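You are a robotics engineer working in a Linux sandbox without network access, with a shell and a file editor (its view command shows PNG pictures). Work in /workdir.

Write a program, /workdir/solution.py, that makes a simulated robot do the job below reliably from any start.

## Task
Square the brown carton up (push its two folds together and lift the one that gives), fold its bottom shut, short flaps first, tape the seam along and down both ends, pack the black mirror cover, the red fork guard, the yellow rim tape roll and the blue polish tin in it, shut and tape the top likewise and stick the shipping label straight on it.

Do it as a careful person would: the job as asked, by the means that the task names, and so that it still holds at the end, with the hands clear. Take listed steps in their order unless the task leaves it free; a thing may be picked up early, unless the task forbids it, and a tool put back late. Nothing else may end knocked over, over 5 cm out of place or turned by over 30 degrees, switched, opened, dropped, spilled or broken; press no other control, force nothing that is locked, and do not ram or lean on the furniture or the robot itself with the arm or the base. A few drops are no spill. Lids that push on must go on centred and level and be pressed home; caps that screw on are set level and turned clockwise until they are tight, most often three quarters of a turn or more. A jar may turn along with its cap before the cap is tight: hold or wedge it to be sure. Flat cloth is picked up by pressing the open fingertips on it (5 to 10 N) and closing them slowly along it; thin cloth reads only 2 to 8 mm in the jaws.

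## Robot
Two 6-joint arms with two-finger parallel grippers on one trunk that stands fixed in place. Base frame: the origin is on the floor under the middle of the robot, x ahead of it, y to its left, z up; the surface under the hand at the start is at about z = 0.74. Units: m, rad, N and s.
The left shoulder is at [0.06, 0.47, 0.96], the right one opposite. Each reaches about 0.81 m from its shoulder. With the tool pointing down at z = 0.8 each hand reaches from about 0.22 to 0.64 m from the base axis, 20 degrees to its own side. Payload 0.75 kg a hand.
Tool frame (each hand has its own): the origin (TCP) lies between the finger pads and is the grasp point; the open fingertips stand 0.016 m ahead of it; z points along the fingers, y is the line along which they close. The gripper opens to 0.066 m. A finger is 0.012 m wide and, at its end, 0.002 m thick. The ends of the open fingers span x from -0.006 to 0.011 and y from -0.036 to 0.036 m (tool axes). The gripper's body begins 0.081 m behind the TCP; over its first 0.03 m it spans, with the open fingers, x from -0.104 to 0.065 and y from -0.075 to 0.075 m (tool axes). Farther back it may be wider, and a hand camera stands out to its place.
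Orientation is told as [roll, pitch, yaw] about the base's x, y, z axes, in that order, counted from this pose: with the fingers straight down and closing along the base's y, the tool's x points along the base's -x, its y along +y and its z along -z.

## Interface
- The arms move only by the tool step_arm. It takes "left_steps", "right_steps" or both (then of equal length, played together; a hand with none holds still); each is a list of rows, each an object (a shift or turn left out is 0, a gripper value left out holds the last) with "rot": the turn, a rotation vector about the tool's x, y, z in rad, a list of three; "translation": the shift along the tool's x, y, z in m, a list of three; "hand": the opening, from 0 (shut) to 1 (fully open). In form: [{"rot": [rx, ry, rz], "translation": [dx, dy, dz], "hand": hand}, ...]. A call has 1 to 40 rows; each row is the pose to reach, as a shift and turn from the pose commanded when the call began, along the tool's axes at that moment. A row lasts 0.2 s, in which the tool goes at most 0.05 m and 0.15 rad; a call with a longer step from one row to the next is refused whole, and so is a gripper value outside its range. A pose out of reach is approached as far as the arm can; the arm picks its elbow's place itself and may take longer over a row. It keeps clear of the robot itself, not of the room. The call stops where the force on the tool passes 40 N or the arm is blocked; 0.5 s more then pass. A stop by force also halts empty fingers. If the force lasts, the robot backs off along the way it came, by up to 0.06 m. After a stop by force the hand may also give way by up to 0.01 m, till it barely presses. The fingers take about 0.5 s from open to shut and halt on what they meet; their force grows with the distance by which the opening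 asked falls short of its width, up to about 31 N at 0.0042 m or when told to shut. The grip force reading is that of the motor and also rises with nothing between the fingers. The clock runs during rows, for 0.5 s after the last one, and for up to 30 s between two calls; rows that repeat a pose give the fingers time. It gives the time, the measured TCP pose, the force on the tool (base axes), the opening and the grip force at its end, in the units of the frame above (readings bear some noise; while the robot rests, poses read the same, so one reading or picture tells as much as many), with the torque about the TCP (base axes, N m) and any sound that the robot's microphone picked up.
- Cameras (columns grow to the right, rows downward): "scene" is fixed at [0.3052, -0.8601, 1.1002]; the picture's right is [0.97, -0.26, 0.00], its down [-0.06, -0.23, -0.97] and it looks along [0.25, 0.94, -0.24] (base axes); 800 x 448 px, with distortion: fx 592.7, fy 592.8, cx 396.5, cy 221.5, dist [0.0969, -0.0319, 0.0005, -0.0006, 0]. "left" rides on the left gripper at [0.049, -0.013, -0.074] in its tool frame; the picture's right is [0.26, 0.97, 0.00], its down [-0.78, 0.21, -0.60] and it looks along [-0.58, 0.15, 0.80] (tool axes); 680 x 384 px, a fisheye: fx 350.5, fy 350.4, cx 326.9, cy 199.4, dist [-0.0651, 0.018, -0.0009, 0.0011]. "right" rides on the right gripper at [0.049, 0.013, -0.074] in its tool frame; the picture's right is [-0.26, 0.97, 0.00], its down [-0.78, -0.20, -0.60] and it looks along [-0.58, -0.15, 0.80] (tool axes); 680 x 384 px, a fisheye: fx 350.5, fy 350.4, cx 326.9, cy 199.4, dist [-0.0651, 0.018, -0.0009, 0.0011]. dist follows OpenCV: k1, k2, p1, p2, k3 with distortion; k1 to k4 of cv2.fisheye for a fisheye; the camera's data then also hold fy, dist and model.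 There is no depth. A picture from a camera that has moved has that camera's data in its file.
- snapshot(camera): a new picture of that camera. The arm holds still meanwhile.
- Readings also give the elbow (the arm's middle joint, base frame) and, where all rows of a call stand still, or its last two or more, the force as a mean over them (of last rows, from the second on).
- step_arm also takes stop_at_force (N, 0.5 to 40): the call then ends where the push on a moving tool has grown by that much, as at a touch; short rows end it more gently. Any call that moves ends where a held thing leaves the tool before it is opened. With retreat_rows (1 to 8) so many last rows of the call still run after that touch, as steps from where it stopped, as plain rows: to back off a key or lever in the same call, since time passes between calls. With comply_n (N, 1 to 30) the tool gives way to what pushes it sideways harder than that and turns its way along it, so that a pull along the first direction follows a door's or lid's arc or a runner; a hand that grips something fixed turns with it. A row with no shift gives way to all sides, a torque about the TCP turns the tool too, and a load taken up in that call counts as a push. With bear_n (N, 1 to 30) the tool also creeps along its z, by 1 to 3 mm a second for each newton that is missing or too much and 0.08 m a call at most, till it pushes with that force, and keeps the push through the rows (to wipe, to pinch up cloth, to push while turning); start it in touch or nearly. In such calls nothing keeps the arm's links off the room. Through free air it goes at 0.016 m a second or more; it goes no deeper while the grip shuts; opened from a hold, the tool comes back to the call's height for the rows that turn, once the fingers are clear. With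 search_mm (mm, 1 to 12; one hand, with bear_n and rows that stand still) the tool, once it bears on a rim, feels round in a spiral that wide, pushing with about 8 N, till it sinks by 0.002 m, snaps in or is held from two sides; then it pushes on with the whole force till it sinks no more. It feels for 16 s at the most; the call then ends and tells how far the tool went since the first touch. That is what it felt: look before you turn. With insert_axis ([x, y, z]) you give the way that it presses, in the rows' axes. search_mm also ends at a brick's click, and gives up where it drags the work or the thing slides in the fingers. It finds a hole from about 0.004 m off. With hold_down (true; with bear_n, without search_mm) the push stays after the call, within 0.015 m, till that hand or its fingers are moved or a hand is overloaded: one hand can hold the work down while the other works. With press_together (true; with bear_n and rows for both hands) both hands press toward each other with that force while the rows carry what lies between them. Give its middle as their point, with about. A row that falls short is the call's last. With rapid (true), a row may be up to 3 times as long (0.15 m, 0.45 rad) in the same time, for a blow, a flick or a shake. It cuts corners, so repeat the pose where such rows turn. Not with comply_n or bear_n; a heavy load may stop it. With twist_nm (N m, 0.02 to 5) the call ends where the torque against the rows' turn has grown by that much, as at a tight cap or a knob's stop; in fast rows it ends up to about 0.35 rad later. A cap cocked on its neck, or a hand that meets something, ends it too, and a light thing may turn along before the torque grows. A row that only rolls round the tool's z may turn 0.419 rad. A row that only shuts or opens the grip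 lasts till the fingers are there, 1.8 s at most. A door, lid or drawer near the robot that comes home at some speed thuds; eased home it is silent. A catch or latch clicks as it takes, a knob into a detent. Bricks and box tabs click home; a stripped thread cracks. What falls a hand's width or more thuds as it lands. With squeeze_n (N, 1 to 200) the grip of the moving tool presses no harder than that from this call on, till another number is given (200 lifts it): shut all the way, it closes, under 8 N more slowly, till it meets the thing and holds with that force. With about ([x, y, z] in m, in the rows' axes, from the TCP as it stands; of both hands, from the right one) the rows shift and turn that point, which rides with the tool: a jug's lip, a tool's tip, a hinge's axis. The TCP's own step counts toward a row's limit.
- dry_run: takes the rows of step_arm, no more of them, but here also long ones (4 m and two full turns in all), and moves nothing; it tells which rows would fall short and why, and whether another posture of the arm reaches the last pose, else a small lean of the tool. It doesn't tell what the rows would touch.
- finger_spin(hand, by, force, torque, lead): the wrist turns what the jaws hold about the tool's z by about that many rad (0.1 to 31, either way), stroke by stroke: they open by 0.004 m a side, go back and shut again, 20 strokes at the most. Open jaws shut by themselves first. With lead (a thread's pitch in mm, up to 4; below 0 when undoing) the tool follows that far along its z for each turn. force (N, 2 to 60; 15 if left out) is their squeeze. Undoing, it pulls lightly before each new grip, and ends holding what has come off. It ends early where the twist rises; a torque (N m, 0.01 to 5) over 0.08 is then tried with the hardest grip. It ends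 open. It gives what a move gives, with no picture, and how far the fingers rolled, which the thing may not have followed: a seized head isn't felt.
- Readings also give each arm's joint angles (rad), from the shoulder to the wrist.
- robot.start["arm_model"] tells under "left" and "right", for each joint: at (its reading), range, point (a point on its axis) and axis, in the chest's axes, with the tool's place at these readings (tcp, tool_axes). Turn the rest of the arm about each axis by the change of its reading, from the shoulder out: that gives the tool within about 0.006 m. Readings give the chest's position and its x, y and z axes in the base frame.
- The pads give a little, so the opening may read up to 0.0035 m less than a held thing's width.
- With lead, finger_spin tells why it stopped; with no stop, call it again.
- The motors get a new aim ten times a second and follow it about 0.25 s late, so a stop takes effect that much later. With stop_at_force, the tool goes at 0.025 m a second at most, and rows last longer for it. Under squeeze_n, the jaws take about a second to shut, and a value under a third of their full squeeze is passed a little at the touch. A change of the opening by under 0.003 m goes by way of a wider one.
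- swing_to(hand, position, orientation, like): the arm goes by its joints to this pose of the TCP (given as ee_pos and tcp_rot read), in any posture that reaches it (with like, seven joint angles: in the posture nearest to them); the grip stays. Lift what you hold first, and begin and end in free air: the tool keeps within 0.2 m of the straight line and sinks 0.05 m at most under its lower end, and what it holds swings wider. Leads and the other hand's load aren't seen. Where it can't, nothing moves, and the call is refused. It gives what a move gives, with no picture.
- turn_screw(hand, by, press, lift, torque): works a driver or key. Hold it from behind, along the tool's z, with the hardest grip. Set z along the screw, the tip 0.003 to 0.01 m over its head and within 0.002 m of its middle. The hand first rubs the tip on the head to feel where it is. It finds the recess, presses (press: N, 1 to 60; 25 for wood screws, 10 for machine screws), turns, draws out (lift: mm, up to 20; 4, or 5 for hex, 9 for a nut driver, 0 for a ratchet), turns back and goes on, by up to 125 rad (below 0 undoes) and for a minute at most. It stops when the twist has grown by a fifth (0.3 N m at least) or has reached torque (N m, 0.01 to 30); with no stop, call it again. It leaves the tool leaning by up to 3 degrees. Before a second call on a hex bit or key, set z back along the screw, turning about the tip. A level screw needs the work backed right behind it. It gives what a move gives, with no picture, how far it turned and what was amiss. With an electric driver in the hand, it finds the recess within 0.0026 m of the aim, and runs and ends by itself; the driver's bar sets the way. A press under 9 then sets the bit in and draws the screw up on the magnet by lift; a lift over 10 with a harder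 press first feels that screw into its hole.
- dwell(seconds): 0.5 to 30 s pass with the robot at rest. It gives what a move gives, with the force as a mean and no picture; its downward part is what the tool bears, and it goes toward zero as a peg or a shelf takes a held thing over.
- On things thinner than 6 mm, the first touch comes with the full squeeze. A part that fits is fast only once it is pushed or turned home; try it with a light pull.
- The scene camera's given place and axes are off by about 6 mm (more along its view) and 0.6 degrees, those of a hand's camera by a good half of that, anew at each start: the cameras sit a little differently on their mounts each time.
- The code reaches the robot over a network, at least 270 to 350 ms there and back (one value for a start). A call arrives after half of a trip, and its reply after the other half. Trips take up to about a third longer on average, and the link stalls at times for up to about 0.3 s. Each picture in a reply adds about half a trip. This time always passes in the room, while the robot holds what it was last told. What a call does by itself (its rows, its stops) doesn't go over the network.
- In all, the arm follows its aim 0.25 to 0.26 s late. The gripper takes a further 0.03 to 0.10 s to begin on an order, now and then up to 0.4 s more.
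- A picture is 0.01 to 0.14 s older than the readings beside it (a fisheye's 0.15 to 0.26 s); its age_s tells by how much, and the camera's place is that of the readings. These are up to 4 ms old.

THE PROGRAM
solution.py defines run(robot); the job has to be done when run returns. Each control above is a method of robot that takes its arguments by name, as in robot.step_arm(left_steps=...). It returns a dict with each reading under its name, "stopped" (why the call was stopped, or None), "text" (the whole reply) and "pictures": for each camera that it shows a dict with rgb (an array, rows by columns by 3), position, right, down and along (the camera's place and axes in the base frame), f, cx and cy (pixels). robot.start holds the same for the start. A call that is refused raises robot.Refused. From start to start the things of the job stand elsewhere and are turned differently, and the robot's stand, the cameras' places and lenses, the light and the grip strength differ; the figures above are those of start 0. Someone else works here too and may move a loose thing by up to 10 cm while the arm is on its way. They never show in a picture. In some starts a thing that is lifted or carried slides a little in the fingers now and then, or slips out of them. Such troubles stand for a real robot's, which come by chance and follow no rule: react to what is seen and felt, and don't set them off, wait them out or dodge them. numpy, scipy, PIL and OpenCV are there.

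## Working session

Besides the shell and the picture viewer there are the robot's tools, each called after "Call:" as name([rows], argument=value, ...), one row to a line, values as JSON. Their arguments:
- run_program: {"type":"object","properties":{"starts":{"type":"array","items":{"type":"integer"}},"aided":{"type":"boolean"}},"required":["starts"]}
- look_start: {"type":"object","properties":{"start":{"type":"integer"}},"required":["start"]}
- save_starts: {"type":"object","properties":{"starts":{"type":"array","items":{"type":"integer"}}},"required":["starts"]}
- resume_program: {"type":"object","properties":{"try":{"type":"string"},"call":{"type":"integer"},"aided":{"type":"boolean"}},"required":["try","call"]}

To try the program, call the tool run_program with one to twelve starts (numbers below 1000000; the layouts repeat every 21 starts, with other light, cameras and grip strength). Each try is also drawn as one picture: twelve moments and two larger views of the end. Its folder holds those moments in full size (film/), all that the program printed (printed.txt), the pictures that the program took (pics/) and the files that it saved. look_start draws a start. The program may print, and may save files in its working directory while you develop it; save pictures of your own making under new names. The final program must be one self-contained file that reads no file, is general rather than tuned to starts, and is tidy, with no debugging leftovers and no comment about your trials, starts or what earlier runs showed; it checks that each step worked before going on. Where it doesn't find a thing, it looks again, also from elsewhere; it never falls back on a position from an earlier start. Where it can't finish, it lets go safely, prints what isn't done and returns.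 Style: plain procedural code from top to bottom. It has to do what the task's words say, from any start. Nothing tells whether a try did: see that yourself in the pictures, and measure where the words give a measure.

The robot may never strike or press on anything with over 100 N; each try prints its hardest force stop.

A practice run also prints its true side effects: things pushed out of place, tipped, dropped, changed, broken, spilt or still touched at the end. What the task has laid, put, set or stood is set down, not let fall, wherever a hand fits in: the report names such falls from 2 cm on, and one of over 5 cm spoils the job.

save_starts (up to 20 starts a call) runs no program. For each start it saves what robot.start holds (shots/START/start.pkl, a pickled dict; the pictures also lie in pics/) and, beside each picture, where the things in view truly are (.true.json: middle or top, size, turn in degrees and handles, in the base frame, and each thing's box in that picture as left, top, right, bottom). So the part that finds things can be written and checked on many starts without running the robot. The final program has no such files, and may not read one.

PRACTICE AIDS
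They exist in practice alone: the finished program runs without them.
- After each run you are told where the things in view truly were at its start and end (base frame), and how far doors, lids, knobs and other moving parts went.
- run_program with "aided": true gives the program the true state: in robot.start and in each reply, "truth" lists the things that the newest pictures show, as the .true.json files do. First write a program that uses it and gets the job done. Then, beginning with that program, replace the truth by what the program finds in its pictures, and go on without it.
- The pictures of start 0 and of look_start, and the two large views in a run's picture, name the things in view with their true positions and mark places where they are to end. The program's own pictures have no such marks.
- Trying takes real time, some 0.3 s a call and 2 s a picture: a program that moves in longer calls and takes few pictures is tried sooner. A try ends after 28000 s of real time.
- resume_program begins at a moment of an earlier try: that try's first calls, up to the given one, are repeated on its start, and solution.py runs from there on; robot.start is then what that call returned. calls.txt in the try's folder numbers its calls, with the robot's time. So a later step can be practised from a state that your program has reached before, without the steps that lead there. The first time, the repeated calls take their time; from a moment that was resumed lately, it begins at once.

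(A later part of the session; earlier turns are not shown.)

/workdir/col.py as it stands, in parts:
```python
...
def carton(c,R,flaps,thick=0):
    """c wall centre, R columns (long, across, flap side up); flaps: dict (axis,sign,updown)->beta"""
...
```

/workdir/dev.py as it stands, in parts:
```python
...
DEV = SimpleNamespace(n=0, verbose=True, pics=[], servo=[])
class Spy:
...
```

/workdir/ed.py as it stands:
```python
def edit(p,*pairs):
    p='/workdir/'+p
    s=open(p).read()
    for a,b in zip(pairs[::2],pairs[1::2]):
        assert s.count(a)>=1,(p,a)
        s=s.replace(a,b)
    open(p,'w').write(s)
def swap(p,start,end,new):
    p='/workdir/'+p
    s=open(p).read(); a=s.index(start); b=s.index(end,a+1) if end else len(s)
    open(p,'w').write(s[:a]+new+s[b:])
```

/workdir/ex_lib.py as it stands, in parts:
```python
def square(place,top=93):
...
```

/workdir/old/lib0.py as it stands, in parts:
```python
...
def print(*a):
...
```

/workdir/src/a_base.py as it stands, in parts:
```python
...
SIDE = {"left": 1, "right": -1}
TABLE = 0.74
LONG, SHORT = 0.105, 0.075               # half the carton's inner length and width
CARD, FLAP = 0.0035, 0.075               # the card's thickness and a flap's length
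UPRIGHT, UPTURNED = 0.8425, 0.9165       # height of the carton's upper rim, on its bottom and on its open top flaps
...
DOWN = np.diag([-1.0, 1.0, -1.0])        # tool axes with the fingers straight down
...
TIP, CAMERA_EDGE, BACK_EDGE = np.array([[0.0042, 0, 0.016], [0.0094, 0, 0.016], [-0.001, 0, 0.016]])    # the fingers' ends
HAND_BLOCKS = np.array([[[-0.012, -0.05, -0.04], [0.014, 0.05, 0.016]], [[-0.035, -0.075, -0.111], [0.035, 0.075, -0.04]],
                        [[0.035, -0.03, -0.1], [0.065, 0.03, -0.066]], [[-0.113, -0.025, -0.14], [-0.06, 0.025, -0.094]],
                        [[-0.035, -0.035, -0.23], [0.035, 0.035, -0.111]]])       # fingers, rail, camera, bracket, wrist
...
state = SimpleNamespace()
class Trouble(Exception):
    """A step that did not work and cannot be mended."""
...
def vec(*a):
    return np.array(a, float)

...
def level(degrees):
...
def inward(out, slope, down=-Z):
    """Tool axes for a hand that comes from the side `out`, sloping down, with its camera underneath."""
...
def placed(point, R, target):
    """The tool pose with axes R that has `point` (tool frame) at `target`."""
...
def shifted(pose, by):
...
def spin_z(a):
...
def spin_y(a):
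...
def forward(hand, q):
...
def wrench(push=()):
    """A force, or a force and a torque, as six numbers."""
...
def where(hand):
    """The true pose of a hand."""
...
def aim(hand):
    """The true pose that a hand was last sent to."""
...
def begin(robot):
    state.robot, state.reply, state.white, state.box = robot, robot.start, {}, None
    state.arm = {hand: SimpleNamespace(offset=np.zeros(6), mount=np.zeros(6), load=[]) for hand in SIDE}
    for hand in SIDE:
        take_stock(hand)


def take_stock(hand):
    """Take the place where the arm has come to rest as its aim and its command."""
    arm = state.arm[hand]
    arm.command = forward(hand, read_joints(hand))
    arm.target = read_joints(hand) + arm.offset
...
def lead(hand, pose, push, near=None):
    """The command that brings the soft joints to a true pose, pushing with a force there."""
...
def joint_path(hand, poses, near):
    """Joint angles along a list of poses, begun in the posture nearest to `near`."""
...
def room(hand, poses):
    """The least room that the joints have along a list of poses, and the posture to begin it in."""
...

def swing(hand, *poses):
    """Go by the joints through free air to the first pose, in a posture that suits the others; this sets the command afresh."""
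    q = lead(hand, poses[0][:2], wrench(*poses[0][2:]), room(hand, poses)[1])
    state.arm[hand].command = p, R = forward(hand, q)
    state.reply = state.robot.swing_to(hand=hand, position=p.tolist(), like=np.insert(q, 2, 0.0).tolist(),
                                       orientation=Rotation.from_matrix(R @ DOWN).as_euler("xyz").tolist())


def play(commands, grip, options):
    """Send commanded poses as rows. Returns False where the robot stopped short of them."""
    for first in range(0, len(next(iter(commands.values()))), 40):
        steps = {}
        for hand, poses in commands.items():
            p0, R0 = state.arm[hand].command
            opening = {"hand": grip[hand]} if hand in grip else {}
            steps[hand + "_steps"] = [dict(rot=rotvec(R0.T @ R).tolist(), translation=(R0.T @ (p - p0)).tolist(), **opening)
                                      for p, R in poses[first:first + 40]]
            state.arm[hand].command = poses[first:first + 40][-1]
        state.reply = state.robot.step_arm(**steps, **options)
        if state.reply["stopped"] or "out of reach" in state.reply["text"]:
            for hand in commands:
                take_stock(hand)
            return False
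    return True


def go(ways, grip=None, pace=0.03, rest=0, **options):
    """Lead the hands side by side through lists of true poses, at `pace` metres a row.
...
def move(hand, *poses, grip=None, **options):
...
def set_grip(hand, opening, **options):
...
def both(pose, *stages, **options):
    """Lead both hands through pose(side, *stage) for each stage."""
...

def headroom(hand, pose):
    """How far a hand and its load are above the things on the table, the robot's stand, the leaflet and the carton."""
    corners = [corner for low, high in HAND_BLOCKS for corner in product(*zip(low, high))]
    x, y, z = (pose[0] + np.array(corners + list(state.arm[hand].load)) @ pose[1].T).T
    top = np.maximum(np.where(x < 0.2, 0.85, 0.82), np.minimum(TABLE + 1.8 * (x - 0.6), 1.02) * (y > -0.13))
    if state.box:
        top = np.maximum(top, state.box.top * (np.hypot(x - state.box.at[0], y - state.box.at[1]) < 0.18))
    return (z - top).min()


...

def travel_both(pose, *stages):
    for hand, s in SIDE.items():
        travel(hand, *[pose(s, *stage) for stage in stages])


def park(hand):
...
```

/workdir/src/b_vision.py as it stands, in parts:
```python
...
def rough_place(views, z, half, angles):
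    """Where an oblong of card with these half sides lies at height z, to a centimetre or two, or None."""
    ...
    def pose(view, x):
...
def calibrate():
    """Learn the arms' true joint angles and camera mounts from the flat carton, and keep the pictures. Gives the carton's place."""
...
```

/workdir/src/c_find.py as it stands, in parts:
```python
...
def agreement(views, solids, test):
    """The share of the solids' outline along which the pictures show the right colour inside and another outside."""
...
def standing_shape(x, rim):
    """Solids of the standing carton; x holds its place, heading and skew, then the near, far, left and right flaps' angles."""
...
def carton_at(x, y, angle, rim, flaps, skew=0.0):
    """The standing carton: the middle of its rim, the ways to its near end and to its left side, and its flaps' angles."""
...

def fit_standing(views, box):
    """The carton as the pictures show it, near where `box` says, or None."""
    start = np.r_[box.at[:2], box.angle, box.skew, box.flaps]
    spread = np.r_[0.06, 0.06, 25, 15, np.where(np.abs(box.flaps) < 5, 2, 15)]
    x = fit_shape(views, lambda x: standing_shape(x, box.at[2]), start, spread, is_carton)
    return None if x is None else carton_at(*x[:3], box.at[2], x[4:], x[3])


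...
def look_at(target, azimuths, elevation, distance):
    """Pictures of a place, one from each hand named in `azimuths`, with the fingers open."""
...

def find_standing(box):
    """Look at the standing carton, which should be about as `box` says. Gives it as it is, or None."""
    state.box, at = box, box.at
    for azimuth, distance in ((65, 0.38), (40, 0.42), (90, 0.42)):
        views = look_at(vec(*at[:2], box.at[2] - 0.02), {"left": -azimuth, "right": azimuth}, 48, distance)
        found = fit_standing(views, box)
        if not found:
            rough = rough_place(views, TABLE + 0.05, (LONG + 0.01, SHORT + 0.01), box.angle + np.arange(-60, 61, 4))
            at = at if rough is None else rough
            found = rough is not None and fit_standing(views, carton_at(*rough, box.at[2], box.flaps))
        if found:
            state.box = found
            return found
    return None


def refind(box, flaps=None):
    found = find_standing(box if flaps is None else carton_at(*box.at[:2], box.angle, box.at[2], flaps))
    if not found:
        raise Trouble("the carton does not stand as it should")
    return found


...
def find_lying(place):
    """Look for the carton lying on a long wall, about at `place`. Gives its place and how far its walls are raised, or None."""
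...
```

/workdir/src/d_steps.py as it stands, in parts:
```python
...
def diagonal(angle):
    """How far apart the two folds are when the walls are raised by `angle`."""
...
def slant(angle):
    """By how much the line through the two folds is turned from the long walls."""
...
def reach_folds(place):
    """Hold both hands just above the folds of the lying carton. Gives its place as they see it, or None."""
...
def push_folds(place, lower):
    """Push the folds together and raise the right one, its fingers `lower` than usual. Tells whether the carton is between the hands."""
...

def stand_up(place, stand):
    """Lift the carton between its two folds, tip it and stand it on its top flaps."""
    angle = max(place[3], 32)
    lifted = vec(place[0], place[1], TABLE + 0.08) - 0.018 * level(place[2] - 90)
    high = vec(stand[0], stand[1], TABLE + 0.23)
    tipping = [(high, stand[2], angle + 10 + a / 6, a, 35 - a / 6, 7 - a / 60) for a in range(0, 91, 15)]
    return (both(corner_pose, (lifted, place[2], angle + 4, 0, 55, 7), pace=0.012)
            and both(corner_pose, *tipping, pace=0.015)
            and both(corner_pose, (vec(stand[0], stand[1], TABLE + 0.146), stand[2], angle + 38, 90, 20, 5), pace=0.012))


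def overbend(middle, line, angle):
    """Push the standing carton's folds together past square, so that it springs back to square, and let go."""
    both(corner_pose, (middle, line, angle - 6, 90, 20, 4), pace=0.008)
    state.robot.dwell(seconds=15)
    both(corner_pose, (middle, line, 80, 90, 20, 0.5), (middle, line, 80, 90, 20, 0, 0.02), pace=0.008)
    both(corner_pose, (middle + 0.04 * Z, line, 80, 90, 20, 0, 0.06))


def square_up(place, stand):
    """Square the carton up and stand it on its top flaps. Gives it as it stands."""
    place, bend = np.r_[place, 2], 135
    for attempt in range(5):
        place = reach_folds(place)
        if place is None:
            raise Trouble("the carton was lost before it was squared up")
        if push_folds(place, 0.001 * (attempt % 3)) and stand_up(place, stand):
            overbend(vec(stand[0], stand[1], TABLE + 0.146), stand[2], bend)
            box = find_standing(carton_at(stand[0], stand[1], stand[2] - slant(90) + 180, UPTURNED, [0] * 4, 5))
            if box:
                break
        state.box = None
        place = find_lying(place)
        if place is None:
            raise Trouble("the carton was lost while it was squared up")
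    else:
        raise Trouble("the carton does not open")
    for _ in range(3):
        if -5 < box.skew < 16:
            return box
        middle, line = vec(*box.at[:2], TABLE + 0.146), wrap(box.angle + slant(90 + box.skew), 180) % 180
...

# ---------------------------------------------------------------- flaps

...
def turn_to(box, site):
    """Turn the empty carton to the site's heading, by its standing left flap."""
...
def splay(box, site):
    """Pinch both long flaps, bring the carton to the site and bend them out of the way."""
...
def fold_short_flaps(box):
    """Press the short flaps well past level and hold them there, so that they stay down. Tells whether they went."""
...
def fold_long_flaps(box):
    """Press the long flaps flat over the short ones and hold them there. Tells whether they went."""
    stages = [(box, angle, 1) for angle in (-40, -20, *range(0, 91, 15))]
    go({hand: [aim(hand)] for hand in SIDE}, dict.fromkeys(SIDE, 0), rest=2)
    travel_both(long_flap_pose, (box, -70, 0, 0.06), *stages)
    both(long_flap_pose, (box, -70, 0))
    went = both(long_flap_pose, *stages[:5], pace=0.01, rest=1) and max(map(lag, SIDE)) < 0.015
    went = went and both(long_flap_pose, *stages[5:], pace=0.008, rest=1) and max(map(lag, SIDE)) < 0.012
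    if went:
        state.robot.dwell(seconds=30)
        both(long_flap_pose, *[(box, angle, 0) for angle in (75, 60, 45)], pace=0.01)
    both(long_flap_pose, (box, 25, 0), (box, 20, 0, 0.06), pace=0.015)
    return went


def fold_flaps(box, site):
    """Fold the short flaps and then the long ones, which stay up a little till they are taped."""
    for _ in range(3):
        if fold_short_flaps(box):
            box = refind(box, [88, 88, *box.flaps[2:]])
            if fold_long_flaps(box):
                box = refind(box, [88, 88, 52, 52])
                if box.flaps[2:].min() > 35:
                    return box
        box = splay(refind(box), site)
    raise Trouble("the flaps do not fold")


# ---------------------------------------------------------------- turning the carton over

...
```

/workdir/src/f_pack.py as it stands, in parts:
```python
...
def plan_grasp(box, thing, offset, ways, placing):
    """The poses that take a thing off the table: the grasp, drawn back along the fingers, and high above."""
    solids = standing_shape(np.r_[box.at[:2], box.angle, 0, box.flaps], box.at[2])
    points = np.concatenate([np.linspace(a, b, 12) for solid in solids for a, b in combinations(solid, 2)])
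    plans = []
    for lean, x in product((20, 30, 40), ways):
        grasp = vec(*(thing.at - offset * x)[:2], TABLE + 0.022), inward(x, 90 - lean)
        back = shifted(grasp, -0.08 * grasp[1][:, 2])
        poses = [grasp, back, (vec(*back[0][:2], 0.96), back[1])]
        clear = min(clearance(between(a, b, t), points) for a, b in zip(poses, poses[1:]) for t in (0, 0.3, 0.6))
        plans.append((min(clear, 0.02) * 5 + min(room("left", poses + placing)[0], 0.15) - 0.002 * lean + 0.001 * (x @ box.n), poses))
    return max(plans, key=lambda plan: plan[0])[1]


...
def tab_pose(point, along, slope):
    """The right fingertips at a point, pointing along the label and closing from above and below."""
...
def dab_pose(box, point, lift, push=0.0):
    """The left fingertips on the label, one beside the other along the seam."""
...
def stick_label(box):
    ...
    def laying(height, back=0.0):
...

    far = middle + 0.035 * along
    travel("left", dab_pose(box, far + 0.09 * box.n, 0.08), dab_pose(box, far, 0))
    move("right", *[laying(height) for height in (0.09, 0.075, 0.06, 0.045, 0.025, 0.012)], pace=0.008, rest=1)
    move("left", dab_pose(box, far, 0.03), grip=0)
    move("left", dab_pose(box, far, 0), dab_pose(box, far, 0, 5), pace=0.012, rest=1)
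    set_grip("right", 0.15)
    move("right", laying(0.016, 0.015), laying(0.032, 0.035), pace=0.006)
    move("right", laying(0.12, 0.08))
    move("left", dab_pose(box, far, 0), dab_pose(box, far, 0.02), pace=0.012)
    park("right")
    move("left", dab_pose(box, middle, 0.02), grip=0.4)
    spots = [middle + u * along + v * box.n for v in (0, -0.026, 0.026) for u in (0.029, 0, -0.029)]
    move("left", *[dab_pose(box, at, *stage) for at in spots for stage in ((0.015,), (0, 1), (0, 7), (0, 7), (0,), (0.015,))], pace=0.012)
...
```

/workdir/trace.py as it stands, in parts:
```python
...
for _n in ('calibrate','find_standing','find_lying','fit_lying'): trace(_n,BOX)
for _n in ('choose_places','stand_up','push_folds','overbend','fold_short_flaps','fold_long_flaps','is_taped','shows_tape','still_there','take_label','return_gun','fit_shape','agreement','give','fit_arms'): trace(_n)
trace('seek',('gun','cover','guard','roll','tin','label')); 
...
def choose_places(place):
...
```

View /workdir/runs/059_start0/film.png

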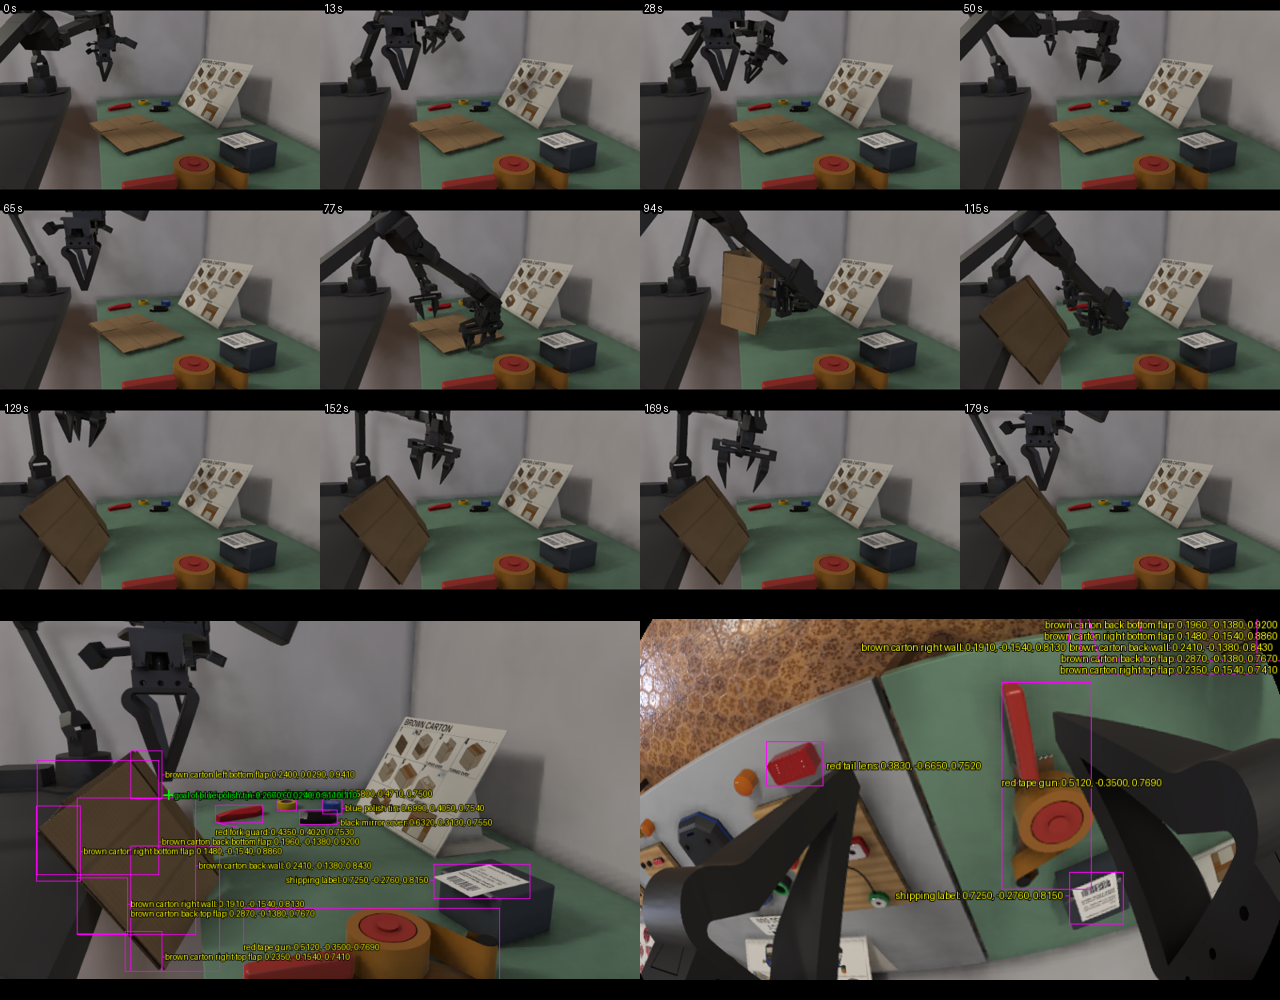

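```bash
cd /workdir; python3 - <<'E'
from ed import *
swap('src/d_steps.py','def stand_up(','# ---------------------------------------------------------------- flaps','''def stand_up(place, stand):
    """Lift the carton between its two folds, tip it, stand it on its top flaps and let it spring back. Tells whether the hands got through."""
    angle = max(place[3], 50)
    lifted = vec(place[0], place[1], TABLE + 0.08) - 0.018 * level(place[2] - 90)
    high, low = (vec(stand[0], stand[1], TABLE + z) for z in (0.225, 0.146))
    tipping = [(high, stand[2], angle + a / 3, a, 35 - a / 6, 6 - a / 90) for a in range(0, 91, 15)]
    went = (both(corner_pose, (lifted, place[2], angle - 10, 0, 55, 7), pace=0.012)
            and both(corner_pose, *tipping, (low + 0.03 * Z, stand[2], angle + 40, 90, 20, 5), pace=0.015)
            and both(corner_pose, (low, stand[2], angle + 52, 90, 20, 4), pace=0.008, rest=8)
            and both(corner_pose, (low, stand[2], 55, 90, 20, 0), pace=0.008))
    go({hand: [shifted(aim(hand), s * 0.04 * level(stand[2]) + 0.03 * Z)] for hand, s in SIDE.items()}, pace=0.015)
    return went


def fork_pose(s, box, angle, push, gap=0.0):
    """A half open hand astride one of the standing carton's two folds, these pushed together till they are opened by `angle`."""
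    line = box.angle + 180 + slant(90 + box.skew)
    out = s * level(line - slant(angle) + angle / 2)
    inside = 0.0165 / np.tan(np.radians(angle / 2)) - CARD / np.sin(np.radians(angle / 2))
    fold = box.at - 0.05 * Z + s * level(line) * (diagonal(angle) / 2 + gap)
    return *placed(BACK_EDGE, inward(out, 30), fold - inside * out), -s * level(line) * push


def overbend(box, bend):
    """Push the standing carton's folds together past square, so that it springs back to square."""
    now = 90 + box.skew
    stages = [(box, angle, 4) for angle in np.linspace(now + 5, bend, 5)]
    travel_both(fork_pose, (box, now, 0, 0.07), *stages)
    both(fork_pose, (box, now, 0, 0.035), grip=dict.fromkeys(SIDE, 0.5))
    if both(fork_pose, (box, now, 0), *stages, pace=0.008):
        state.robot.dwell(seconds=15)
    both(fork_pose, (box, 110, 1), (box, 85, 0), (box, 85, 0, 0.02), pace=0.008)
    both(fork_pose, (box, 85, 0, 0.07))
    return refind(carton_at(*box.at[:2], box.angle + slant(now) - slant(95), UPTURNED, box.flaps, 5))


def square_up(place, stand):
    """Square the carton up and stand it on its top flaps. Gives it as it stands."""
    place, box = np.r_[place, 2], None
    for attempt in range(5):
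        place = reach_folds(place)
        if place is not None and push_folds(place, 0.001 * (attempt % 3)) and stand_up(place, stand):
            box = find_standing(carton_at(stand[0], stand[1], stand[2] - slant(72) + 180, UPTURNED, [0] * 4, -18))
        if box or place is None:
            break
        state.box = None
        place = find_lying(place)
        if place is None:
            break
    if not box:
        raise Trouble("the carton could not be opened and stood up")
    for bend in (129, 133, 133):
        box = overbend(box, bend)
        if -4 < box.skew < 16:
            return box
    raise Trouble("the carton does not stay square")


''')
edit('src/d_steps.py','''    went = went and both(long_flap_pose, *stages[5:], pace=0.008, rest=1) and max(map(lag, SIDE)) < 0.012
''','''    went = went and both(long_flap_pose, *stages[5:], pace=0.008, rest=1) and max(where(hand)[0][2] - aim(hand)[0][2] for hand in SIDE) < 0.008
''')
swap('src/d_steps.py','def fold_flaps(','# ---------------------------------------------------------------- turning','''def fold_flaps(box, site):
    """Fold the short flaps and then the long ones, which stay up a little till they are taped."""
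    for _ in range(3):
        if fold_short_flaps(box):
            box = refind(box, [88, 88, *box.flaps[2:]])
            if fold_long_flaps(box):
                box = refind(box, [88, 88, 52, 52])
                if box.flaps[2:].min() > 35:
                    return box
        box = splay(refind(box), site)
    raise Trouble("the flaps do not fold")


''')
swap('src/c_find.py','def find_standing(','def refind(','''def find_standing(box):
    """Look at the standing carton, which should be about as `box` says, though its flaps may not. Gives it as it is, or None."""
    state.box, at = box, box.at
    others = [[short, short, left, right] for short in (88, 40) for left, right in ((45, 45), (0, 0), (-35, -35), (45, -10), (-10, 45))]
    for attempt, (azimuth, distance) in enumerate(((65, 0.38), (40, 0.42), (90, 0.42))):
        views = look_at(vec(*at[:2], box.at[2] - 0.02), {"left": -azimuth, "right": azimuth}, 48, distance)
        found = fit_standing(views, box)
        if not found:
            rough = rough_place(views, TABLE + 0.05, (LONG + 0.01, SHORT + 0.01), box.angle + np.arange(-60, 61, 4))
            at = at if rough is None else rough
            found = rough is not None and fit_standing(views, carton_at(*rough, box.at[2], box.flaps, box.skew))
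        if not found and attempt and box.flaps.any():
            guesses = [carton_at(*box.at[:2], box.angle, box.at[2], flaps, box.skew) for flaps in others]
            guesses.sort(key=lambda guess: -agreement(views, standing_shape(numbers(guess), box.at[2]), is_carton))
            found = next(filter(None, (fit_standing(views, guess) for guess in guesses[:3])), None)
        if found:
            state.box = found
            return found
    return None


''')
edit('src/c_find.py','''def fit_standing(views, box):''','''def numbers(box):
    return np.r_[box.at[:2], box.angle, box.skew, box.flaps]


def fit_standing(views, box):''','''    start = np.r_[box.at[:2], box.angle, box.skew, box.flaps]
''','','box.at[2]), start, spread','box.at[2]), numbers(box), spread')
edit('src/f_pack.py','np.r_[box.at[:2], box.angle, 0, box.flaps]','numbers(box)')
# arms clear of each other
swap('src/a_base.py','def swing(','def play(','''def swing(hand, *poses):
    """Go by the joints through free air to the first pose, in a posture that suits the others. Tells whether the hand got there."""
    q = lead(hand, poses[0][:2], wrench(*poses[0][2:]), room(hand, poses)[1])
    state.arm[hand].command = p, R = forward(hand, q)
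    try:
        state.reply = state.robot.swing_to(hand=hand, position=p.tolist(), like=np.insert(q, 2, 0.0).tolist(),
                                           orientation=Rotation.from_matrix(R @ DOWN).as_euler("xyz").tolist())
        if not state.reply["stopped"]:
            return True
    except state.robot.Refused:
        pass
    take_stock(hand)
    return False


''')
swap('src/a_base.py','def headroom(','def travel_both(','''def hand_points(hand, pose):
    """Corners of a hand and its load."""
    corners = [corner for low, high in HAND_BLOCKS for corner in product(*zip(low, high))]
    return pose[0] + np.array(corners + list(state.arm[hand].load)) @ pose[1].T


def arm_points(hand, q):
    """Points on a hand and along its forearm."""
    p, R = forward(hand, q)
    wrist, forearm = p - 0.1997 * R[:, 2], spin_z(-SIDE[hand] * q[0]) @ spin_y(q[1] + q[2]) @ Z
    return np.vstack([hand_points(hand, (p, R)), np.linspace(p, wrist, 6), np.linspace(wrist, wrist - 0.3 * forearm, 8)])


def headroom(hand, pose):
    """How far a hand and its load are above the things on the table, the robot's stand, the leaflet and the carton."""
    x, y, z = hand_points(hand, pose).T
    top = np.maximum(np.where(x < 0.2, 0.85, 0.82), np.minimum(TABLE + 1.8 * (x - 0.6), 1.02) * (y > -0.13))
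    if state.box:
        top = np.maximum(top, state.box.top * (np.hypot(x - state.box.at[0], y - state.box.at[1]) < 0.18))
    return (z - top).min()


def way_out(hand, pose, share):
    """Poses that lead from a pose up into free air and a share of the way to the hand's own side."""
    above = shifted(pose, Z * max(0.0, 0.015 - headroom(hand, pose[:2])))
    return [above, shifted(above, share * (vec(0.3, 0.42 * SIDE[hand], 1.1) - above[0]))]


def plan_travel(hand, poses):
    """Ways to leave the hand's place and to enter the first pose, with a swing between them, best first."""
    other = arm_points(*[(name, arm.target) for name, arm in state.arm.items() if name != hand][0])
    plans = []
    for out, back in ((0, 0), (0.2, 0.2), (0.5, 0), (0, 0.5), (0.5, 0.5), (1, 0.5), (0.5, 1), (1, 1)):
        leave, enter = way_out(hand, aim(hand), out), way_out(hand, poses[0], back)[::-1]
        path = joint_path(hand, [aim(hand)] + leave, state.arm[hand].target)
        spare, q = room(hand, enter + list(poses))
        swung = np.linspace(path[-1], q, 14)
        above = min(headroom(hand, forward(hand, on_way)) for on_way in swung)
        apart = min(np.linalg.norm(arm_points(hand, on_way)[:, None] - other, axis=2).min() for on_way in swung)
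        plans.append((min(above, 0) + min(apart - 0.085, 0) + min(spare, 0.03) / 4 + min(0.03, *map(joint_room, path)) / 4, leave, enter))
    return [plan[1:] for plan in sorted(plans, key=lambda plan: -round(plan[0], 3))]


def travel(hand, *poses):
    """Bring a hand through free air to the first pose, in a posture that suits the others too."""
    for leave, enter in plan_travel(hand, poses):
        if np.linalg.norm(leave[1][0] - aim(hand)[0]) > 0.002:
            move(hand, *leave, pace=0.04)
        if swing(hand, *enter, *poses):
            return np.linalg.norm(enter[0][0] - poses[0][0]) < 0.002 or move(hand, enter[1], poses[0], pace=0.04)
    raise Trouble(f"the {hand} arm finds no way")


''')
edit('src/f_pack.py','''    move("right", laying(0.12, 0.08))
    move("left", dab_pose(box, far, 0), dab_pose(box, far, 0.02), pace=0.012)
    park("right")
''','''    move("right", tab_pose(middle - 0.09 * along - 0.03 * box.n + 0.11 * Z, along, 55))
    move("left", dab_pose(box, far, 0), dab_pose(box, far, 0.02), pace=0.012)
    move("left", dab_pose(box, far + 0.12 * box.n, 0.06))
    park("right")
''')
edit('src/g_run.py','''    for hand in SIDE:
        set_grip(hand, 1, squeeze_n=200)
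        park(hand)
''','''    for hand in SIDE:
        set_grip(hand, 1, squeeze_n=200)
    for hand in sorted(SIDE, key=lambda hand: -where(hand)[0][2]):
        try:
            park(hand)
        except Trouble as trouble:
            print(f"A hand is not parked: {trouble}.")
''')
edit('trace.py',"'fold_short_flaps',","'fold_short_flaps',")
E
cat > exp.py <<'E'
def run(robot):
    DEV.last=robot.start; DEV.watch=('fork_pose','corner_pose')
    begin(Spy(robot)); state.gun_home=None
    place=calibrate()
    stand,site=choose_places(place)
    try: box=square_up(place,stand); turn_to(box,site)
    except Trouble as t: print(t)
E
./mk
```

```text
(no output)
```

Call:
run_program(starts=[0,2,7,8], aided=true)

```text
start 0: the program ran to its end; ended at 202 s after 96 calls; force stops 0; side effects: none; picture: runs/060_start0/film.png
truly, at the start (base frame, m): brown carton middle [0.426, 0.128, 0.742], turned -71.0 degrees; black mirror cover middle [0.632, 0.313, 0.755], turned -8.0 degrees; brown carton inside top [0.384, 0.114, 0.818], turned -71.0 degrees; red fork guard middle [0.435, 0.402, 0.753], turned 23.0 degrees; yellow rim tape roll middle [0.58, 0.471, 0.75], turned -164.0 degrees; blue polish tin middle [0.699, 0.405, 0.754], turned 161.0 degrees; shipping label middle [0.725, -0.276, 0.815], turned -78.0 degrees; brown carton back bottom flap middle [0.391, -0.042, 0.751], turned to 0.0 degrees (shut 90.0, open 0.0); brown carton front bottom flap middle [0.342, 0.099, 0.742], turned to 0.0 degrees (shut 90.0, open 0.0); brown carton right bottom flap middle [0.405, -0.07, 0.744], turned to -0.0 degrees (shut 90.0, open 0.0); brown carton left bottom flap middle [0.336, 0.129, 0.748], turned to 0.0 degrees (shut 90.0, open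 0.0); brown carton back wall middle [0.475, -0.013, 0.751], turned to 178.0 degrees (shut 90.0, open 0.0); brown carton right wall middle [0.485, -0.042, 0.744], turned to 2.0 degrees (shut 90.0, open 0.0); brown carton left wall middle [0.416, 0.157, 0.748], turned to 2.0 degrees (shut 90.0, open 0.0); brown carton back top flap middle [0.559, 0.015, 0.751], turned to 0.0 degrees (shut 90.0, open 0.0); brown carton right top flap middle [0.565, -0.014, 0.744], turned to -0.0 degrees (shut 90.0, open 0.0)
truly, at the end (base frame, m): brown carton middle [0.389, 0.057, 0.866], turned 158.0 degrees; black mirror cover middle [0.632, 0.313, 0.755], turned -8.0 degrees; brown carton inside top [0.36, -0.014, 0.911], turned 158.0 degrees; red fork guard middle [0.435, 0.402, 0.753], turned 23.0 degrees; yellow rim tape roll middle [0.58, 0.471, 0.75], turned -164.0 degrees; blue polish tin middle [0.699, 0.405, 0.754], turned 161.0 degrees; shipping label middle [0.725, -0.276, 0.815], turned -78.0 degrees; brown carton back bottom flap middle [0.332, -0.085, 0.955], turned to 0.0 degrees (shut 90.0, open 0.0); brown carton right bottom flap middle [0.262, 0.027, 0.951], turned to -0.0 degrees (shut 90.0, open 0.0); brown carton front bottom flap middle [0.39, 0.058, 0.955], turned to -0.8 degrees (shut 90.0, open 0.0); brown carton back wall middle [0.332, -0.085, 0.866], turned to 89.8 degrees (shut 90.0, open 0.0); brown carton right wall middle [0.262, 0.027, 0.866], turned to 90.2 degrees (shut 90.0, open 0.0); brown carton left bottom flap middle [0.459, -0.055, 0.951], turned to 0.0 degrees (shut 90.0, open 0.0); brown carton left wall middle [0.459, -0.055, 0.866], turned to 90.2 degrees (shut 90.0, open 0.0); brown carton right top flap middle [0.262, 0.027, 0.782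], turned to -0.0 degrees (shut 90.0, open 0.0); brown carton back top flap middle [0.332, -0.085, 0.778], turned to -0.0 degrees (shut 90.0, open 0.0)
truly, parts that move: brown carton back bottom flap turns from 90 (shut) to 0 (open) degrees: 0 at the start, 0 to 0 on the way, 0 at the end; brown carton front bottom flap turns from 90 (shut) to 0 (open) degrees: 0 at the start, -0.8 to 0 on the way, -0.8 at the end; brown carton right bottom flap turns from 90 (shut) to 0 (open) degrees: -0 at the start, -0 to -0 on the way, -0 at the end; brown carton left bottom flap turns from 90 (shut) to 0 (open) degrees: 0 at the start, 0 to 0 on the way, 0 at the end; brown carton back wall turns from 90 (shut) to 0 (open) degrees: 178 at the start, 45.1 to 178 on the way, 89.8 at the end; brown carton right wall turns from 90 (shut) to 0 (open) degrees: 2 at the start, 2 to 134.9 on the way, 90.2 at the end; brown carton left wall turns from 90 (shut) to 0 (open) degrees: 2 at the start, 2 to 134.9 on the way, 90.2 at the end; brown carton back top flap turns from 90 (shut) to 0 (open) degrees: 0 at the start, -0.2 to 0 on the way, -0 at the end

start 2: the program ran to its end; ended at 211 s after 125 calls; force stops 0; side effects: none; picture: runs/060_start2/film.png
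truly, at the start (base frame, m): brown carton middle [0.448, 0.077, 0.742], turned -78.0 degrees; black mirror cover middle [0.278, 0.262, 0.755], turned -98.0 degrees; brown carton inside top [0.404, 0.068, 0.818], turned -78.0 degrees; red fork guard middle [0.436, 0.275, 0.753], turned 139.0 degrees; yellow rim tape roll middle [0.631, 0.225, 0.75], turned 159.0 degrees; blue polish tin middle [0.566, 0.493, 0.754], turned -73.0 degrees; shipping label middle [0.68, -0.219, 0.815], turned -107.0 degrees; brown carton back bottom flap middle [0.391, -0.088, 0.751], turned to 0.0 degrees (shut 90.0, open 0.0); brown carton front bottom flap middle [0.361, 0.059, 0.742], turned to 0.0 degrees (shut 90.0, open 0.0); brown carton left bottom flap middle [0.359, 0.089, 0.748], turned to 0.0 degrees (shut 90.0, open 0.0); brown carton right bottom flap middle [0.4, -0.116, 0.744], turned to -0.0 degrees (shut 90.0, open 0.0); brown carton back wall middle [0.478, -0.07, 0.751], turned to 178.0 degrees (shut 90.0, open 0.0); brown carton left wall middle [0.442, 0.106, 0.748], turned to 2.0 degrees (shut 90.0, open 0.0); brown carton right wall middle [0.484, -0.1, 0.744], turned to 2.0 degrees (shut 90.0, open 0.0); brown carton left top flap middle [0.525, 0.123, 0.748], turned to 0.0 degrees (shut 90.0, open 0.0); brown carton back top flap middle [0.565, -0.052, 0.751], turned to 0.0 degrees (shut 90.0, open 0.0)
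truly, at the end (base frame, m): brown carton middle [0.45, 0.013, 0.742], turned -78.0 degrees; black mirror cover middle [0.278, 0.262, 0.755], turned -98.0 degrees; brown carton inside top [0.407, 0.004, 0.818], turned -78.0 degrees; red fork guard middle [0.436, 0.275, 0.753], turned 139.0 degrees; yellow rim tape roll middle [0.631, 0.225, 0.75], turned 159.0 degrees; blue polish tin middle [0.566, 0.493, 0.754], turned -73.0 degrees; shipping label middle [0.68, -0.219, 0.815], turned -107.0 degrees; red tape gun middle [0.402, -0.323, 0.769], turned -7.0 degrees; brown carton right bottom flap middle [0.405, -0.18, 0.744], turned to 0.2 degrees (shut 90.0, open 0.0); brown carton back bottom flap middle [0.394, -0.152, 0.751], turned to 0.0 degrees (shut 90.0, open 0.0); brown carton left bottom flap middle [0.361, 0.025, 0.748], turned to 0.0 degrees (shut 90.0, open 0.0); brown carton left wall middle [0.444, 0.043, 0.748], turned to 2.0 degrees (shut 90.0, open 0.0); brown carton right wall middle [0.488, -0.163, 0.744], turned to 2.0 degrees (shut 90.0, open 0.0); brown carton back wall middle [0.481, -0.133, 0.751], turned to 178.0 degrees (shut 90.0, open 0.0); brown carton front bottom flap middle [0.364, -0.005, 0.742], turned to 0.3 degrees (shut 90.0, open 0.0); brown carton left top flap middle [0.527, 0.06, 0.748], turned to 0.0 degrees (shut 90.0, open 0.0)
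truly, parts that move: brown carton back bottom flap turns from 90 (shut) to 0 (open) degrees: 0 at the start, 0 to 0 on the way, 0 at the end; brown carton front bottom flap turns from 90 (shut) to 0 (open) degrees: 0 at the start, 0 to 0.4 on the way, 0.3 at the end; brown carton left bottom flap turns from 90 (shut) to 0 (open) degrees: 0 at the start, 0 to 0 on the way, 0 at the end; brown carton right bottom flap turns from 90 (shut) to 0 (open) degrees: -0 at the start, -0 to 0.2 on the way, 0.2 at the end; brown carton back wall turns from 90 (shut) to 0 (open) degrees: 178 at the start, 178 to 178 on the way, 178 at the end; brown carton left wall turns from 90 (shut) to 0 (open) degrees: 2 at the start, 2 to 2 on the way, 2 at the end; brown carton right wall turns from 90 (shut) to 0 (open) degrees: 2 at the start, 2 to 2 on the way, 2 at the end; brown carton left top flap turns from 90 (shut) to 0 (open) degrees: 0 at the start, 0 to 0 on the way, 0 at the end
the carton could not be opened and stood up

start 7: the program ran to its end; ended at 186 s after 91 calls; force stops 0; side effects: none; picture: runs/060_start7/film.png
truly, at the start (base frame, m): brown carton middle [0.384, 0.068, 0.742], turned -93.0 degrees; black mirror cover middle [0.372, 0.258, 0.755], turned -28.0 degrees; brown carton inside top [0.34, 0.07, 0.818], turned -93.0 degrees; red fork guard middle [0.601, 0.461, 0.753], turned -139.0 degrees; yellow rim tape roll middle [0.288, 0.433, 0.75], turned 161.0 degrees; blue polish tin middle [0.515, 0.294, 0.754], turned -144.0 degrees; shipping label middle [0.617, -0.238, 0.815], turned -116.0 degrees; brown carton back bottom flap middle [0.287, -0.077, 0.751], turned to 0.0 degrees (shut 90.0, open 0.0); brown carton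 front bottom flap middle [0.296, 0.073, 0.742], turned to 0.0 degrees (shut 90.0, open 0.0); brown carton back wall middle [0.376, -0.082, 0.751], turned to 178.0 degrees (shut 90.0, open 0.0); brown carton right bottom flap middle [0.289, -0.107, 0.744], turned to -0.0 degrees (shut 90.0, open 0.0); brown carton left bottom flap middle [0.301, 0.103, 0.748], turned to 0.0 degrees (shut 90.0, open 0.0); brown carton right wall middle [0.374, -0.112, 0.744], turned to 2.0 degrees (shut 90.0, open 0.0); brown carton left wall middle [0.386, 0.098, 0.748], turned to 2.0 degrees (shut 90.0, open 0.0); brown carton back top flap middle [0.464, -0.087, 0.751], turned to 0.0 degrees (shut 90.0, open 0.0); brown carton right top flap middle [0.459, -0.117, 0.744], turned to -0.0 degrees (shut 90.0, open 0.0)
truly, at the end (base frame, m): brown carton middle [0.389, 0.059, 0.866], turned 159.0 degrees; black mirror cover middle [0.372, 0.258, 0.755], turned -28.0 degrees; brown carton inside top [0.361, -0.012, 0.911], turned 159.0 degrees; red fork guard middle [0.601, 0.461, 0.753], turned -139.0 degrees; yellow rim tape roll middle [0.288, 0.433, 0.75], turned 161.0 degrees; blue polish tin middle [0.515, 0.294, 0.754], turned -144.0 degrees; shipping label middle [0.617, -0.238, 0.815], turned -116.0 degrees; brown carton back bottom flap middle [0.334, -0.084, 0.955], turned to 0.0 degrees (shut 90.0, open 0.0); brown carton right bottom flap middle [0.262, 0.027, 0.951], turned to 0.0 degrees (shut 90.0, open 0.0); brown carton front bottom flap middle [0.39, 0.06, 0.955], turned to -1.4 degrees (shut 90.0, open 0.0); brown carton back wall middle [0.334, -0.084, 0.866], turned to 89.9 degrees (shut 90.0, open 0.0); brown carton right wall middle [0.262, 0.027, 0.866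], turned to 90.1 degrees (shut 90.0, open 0.0); brown carton left bottom flap middle [0.461, -0.051, 0.951], turned to 0.3 degrees (shut 90.0, open 0.0); brown carton left wall middle [0.461, -0.051, 0.866], turned to 90.1 degrees (shut 90.0, open 0.0); brown carton right top flap middle [0.262, 0.027, 0.782], turned to -0.0 degrees (shut 90.0, open 0.0); brown carton back top flap middle [0.334, -0.084, 0.778], turned to 0.4 degrees (shut 90.0, open 0.0)
truly, parts that move: brown carton back bottom flap turns from 90 (shut) to 0 (open) degrees: 0 at the start, 0 to 0 on the way, 0 at the end; brown carton front bottom flap turns from 90 (shut) to 0 (open) degrees: 0 at the start, -1.4 to 0.1 on the way, -1.4 at the end; brown carton back wall turns from 90 (shut) to 0 (open) degrees: 178 at the start, 45 to 178 on the way, 89.9 at the end; brown carton right bottom flap turns from 90 (shut) to 0 (open) degrees: -0 at the start, -0 to -0 on the way, 0 at the end; brown carton left bottom flap turns from 90 (shut) to 0 (open) degrees: 0 at the start, 0 to 0.3 on the way, 0.3 at the end; brown carton right wall turns from 90 (shut) to 0 (open) degrees: 2 at the start, 2 to 135 on the way, 90.1 at the end; brown carton left wall turns from 90 (shut) to 0 (open) degrees: 2 at the start, 2 to 135 on the way, 90.1 at the end; brown carton back top flap turns from 90 (shut) to 0 (open) degrees: 0 at the start, 0 to 0.4 on the way, 0.4 at the end

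start 8: the program ran to its end; ended at 186 s after 90 calls; force stops 0; side effects: none; picture: runs/060_start8/film.png
truly, at the start (base frame, m): black mirror cover middle [0.343, 0.343, 0.755], turned -13.0 degrees; brown carton inside top [0.453, 0.077, 0.818], turned -123.0 degrees; red fork guard middle [0.377, 0.476, 0.753], turned -70.0 degrees; yellow rim tape roll middle [0.591, 0.287, 0.75], turned -38.0 degrees; blue polish tin middle [0.482, 0.354, 0.754], turned 43.0 degrees; shipping label middle [0.673, -0.221, 0.815], turned -116.0 degrees; brown carton back bottom flap middle [0.334, -0.024, 0.751], turned to 0.0 degrees (shut 90.0, open 0.0); brown carton right bottom flap middle [0.321, -0.051, 0.744], turned to -0.0 degrees (shut 90.0, open 0.0); brown carton back wall middle [0.408, -0.072, 0.751], turned to 178.0 degrees (shut 90.0, open 0.0); brown carton right wall middle [0.392, -0.098, 0.744], turned to 2.0 degrees (shut 90.0, open 0.0); brown carton front bottom flap middle [0.416, 0.102, 0.742], turned to 0.0 degrees (shut 90.0, open 0.0); brown carton left bottom flap middle [0.435, 0.125, 0.748], turned to 0.0 degrees (shut 90.0, open 0.0); brown carton back top flap middle [0.483, -0.121, 0.751], turned to 0.0 degrees (shut 90.0, open 0.0); brown carton right top flap middle [0.463, -0.144, 0.744], turned to -0.0 degrees (shut 90.0, open 0.0); brown carton left wall middle [0.507, 0.078, 0.748], turned to 2.0 degrees (shut 90.0, open 0.0); brown carton front top flap middle [0.564, 0.005, 0.742], turned to 0.0 degrees (shut 90.0, open 0.0)
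truly, at the end (base frame, m): brown carton middle [0.383, 0.057, 0.866], turned 159.0 degrees; black mirror cover middle [0.343, 0.343, 0.755], turned -13.0 degrees; brown carton inside top [0.356, -0.014, 0.911], turned 159.0 degrees; red fork guard middle [0.377, 0.476, 0.753], turned -70.0 degrees; yellow rim tape roll middle [0.591, 0.287, 0.75], turned -38.0 degrees; blue polish tin middle [0.482, 0.354, 0.754], turned 43.0 degrees; shipping label middle [0.673, -0.221, 0.815], turned -116.0 degrees; brown carton back bottom flap middle [0.329, -0.086, 0.955], turned to -0.0 degrees (shut 90.0, open 0.0); brown carton right bottom flap middle [0.257, 0.023, 0.951], turned to 0.9 degrees (shut 90.0, open 0.0); brown carton front bottom flap middle [0.383, 0.058, 0.955], turned to -0.3 degrees (shut 90.0, open 0.0); brown carton back wall middle [0.329, -0.086, 0.866], turned to 90.0 degrees (shut 90.0, open 0.0); brown carton right wall middle [0.256, 0.023, 0.866], turned to 90.0 degrees (shut 90.0, open 0.0); brown carton left bottom flap middle [0.456, -0.053, 0.951], turned to 0.0 degrees (shut 90.0, open 0.0); brown carton left wall middle [0.456, -0.053, 0.866], turned to 90.0 degrees (shut 90.0, open 0.0); brown carton right top flap middle [0.256, 0.024, 0.782], turned to -0.0 degrees (shut 90.0, open 0.0); brown carton back top flap middle [0.329, -0.086, 0.778], turned to 0.1 degrees (shut 90.0, open 0.0)
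truly, parts that move: brown carton back bottom flap turns from 90 (shut) to 0 (open) degrees: 0 at the start, 0 to 0 on the way, -0 at the end; brown carton right bottom flap turns from 90 (shut) to 0 (open) degrees: -0 at the start, -0 to 0.9 on the way, 0.9 at the end; brown carton back wall turns from 90 (shut) to 0 (open) degrees: 178 at the start, 45 to 178 on the way, 90 at the end; brown carton right wall turns from 90 (shut) to 0 (open) degrees: 2 at the start, 2 to 135 on the way, 90 at the end; brown carton front bottom flap turns from 90 (shut) to 0 (open) degrees: 0 at the start, -1.1 to 1.4 on the way, -0.3 at the end; brown carton left bottom flap turns from 90 (shut) to 0 (open) degrees: 0 at the start, 0 to 0 on the way, 0 at the end; brown carton back top flap turns from 90 (shut) to 0 (open) degrees: 0 at the start, -0.3 to 0.1 on the way, 0.1 at the end; brown carton right top flap turns from 90 (shut) to 0 (open) degrees: -0 at the start, -0 to -0 on the way, -0 at the end
```

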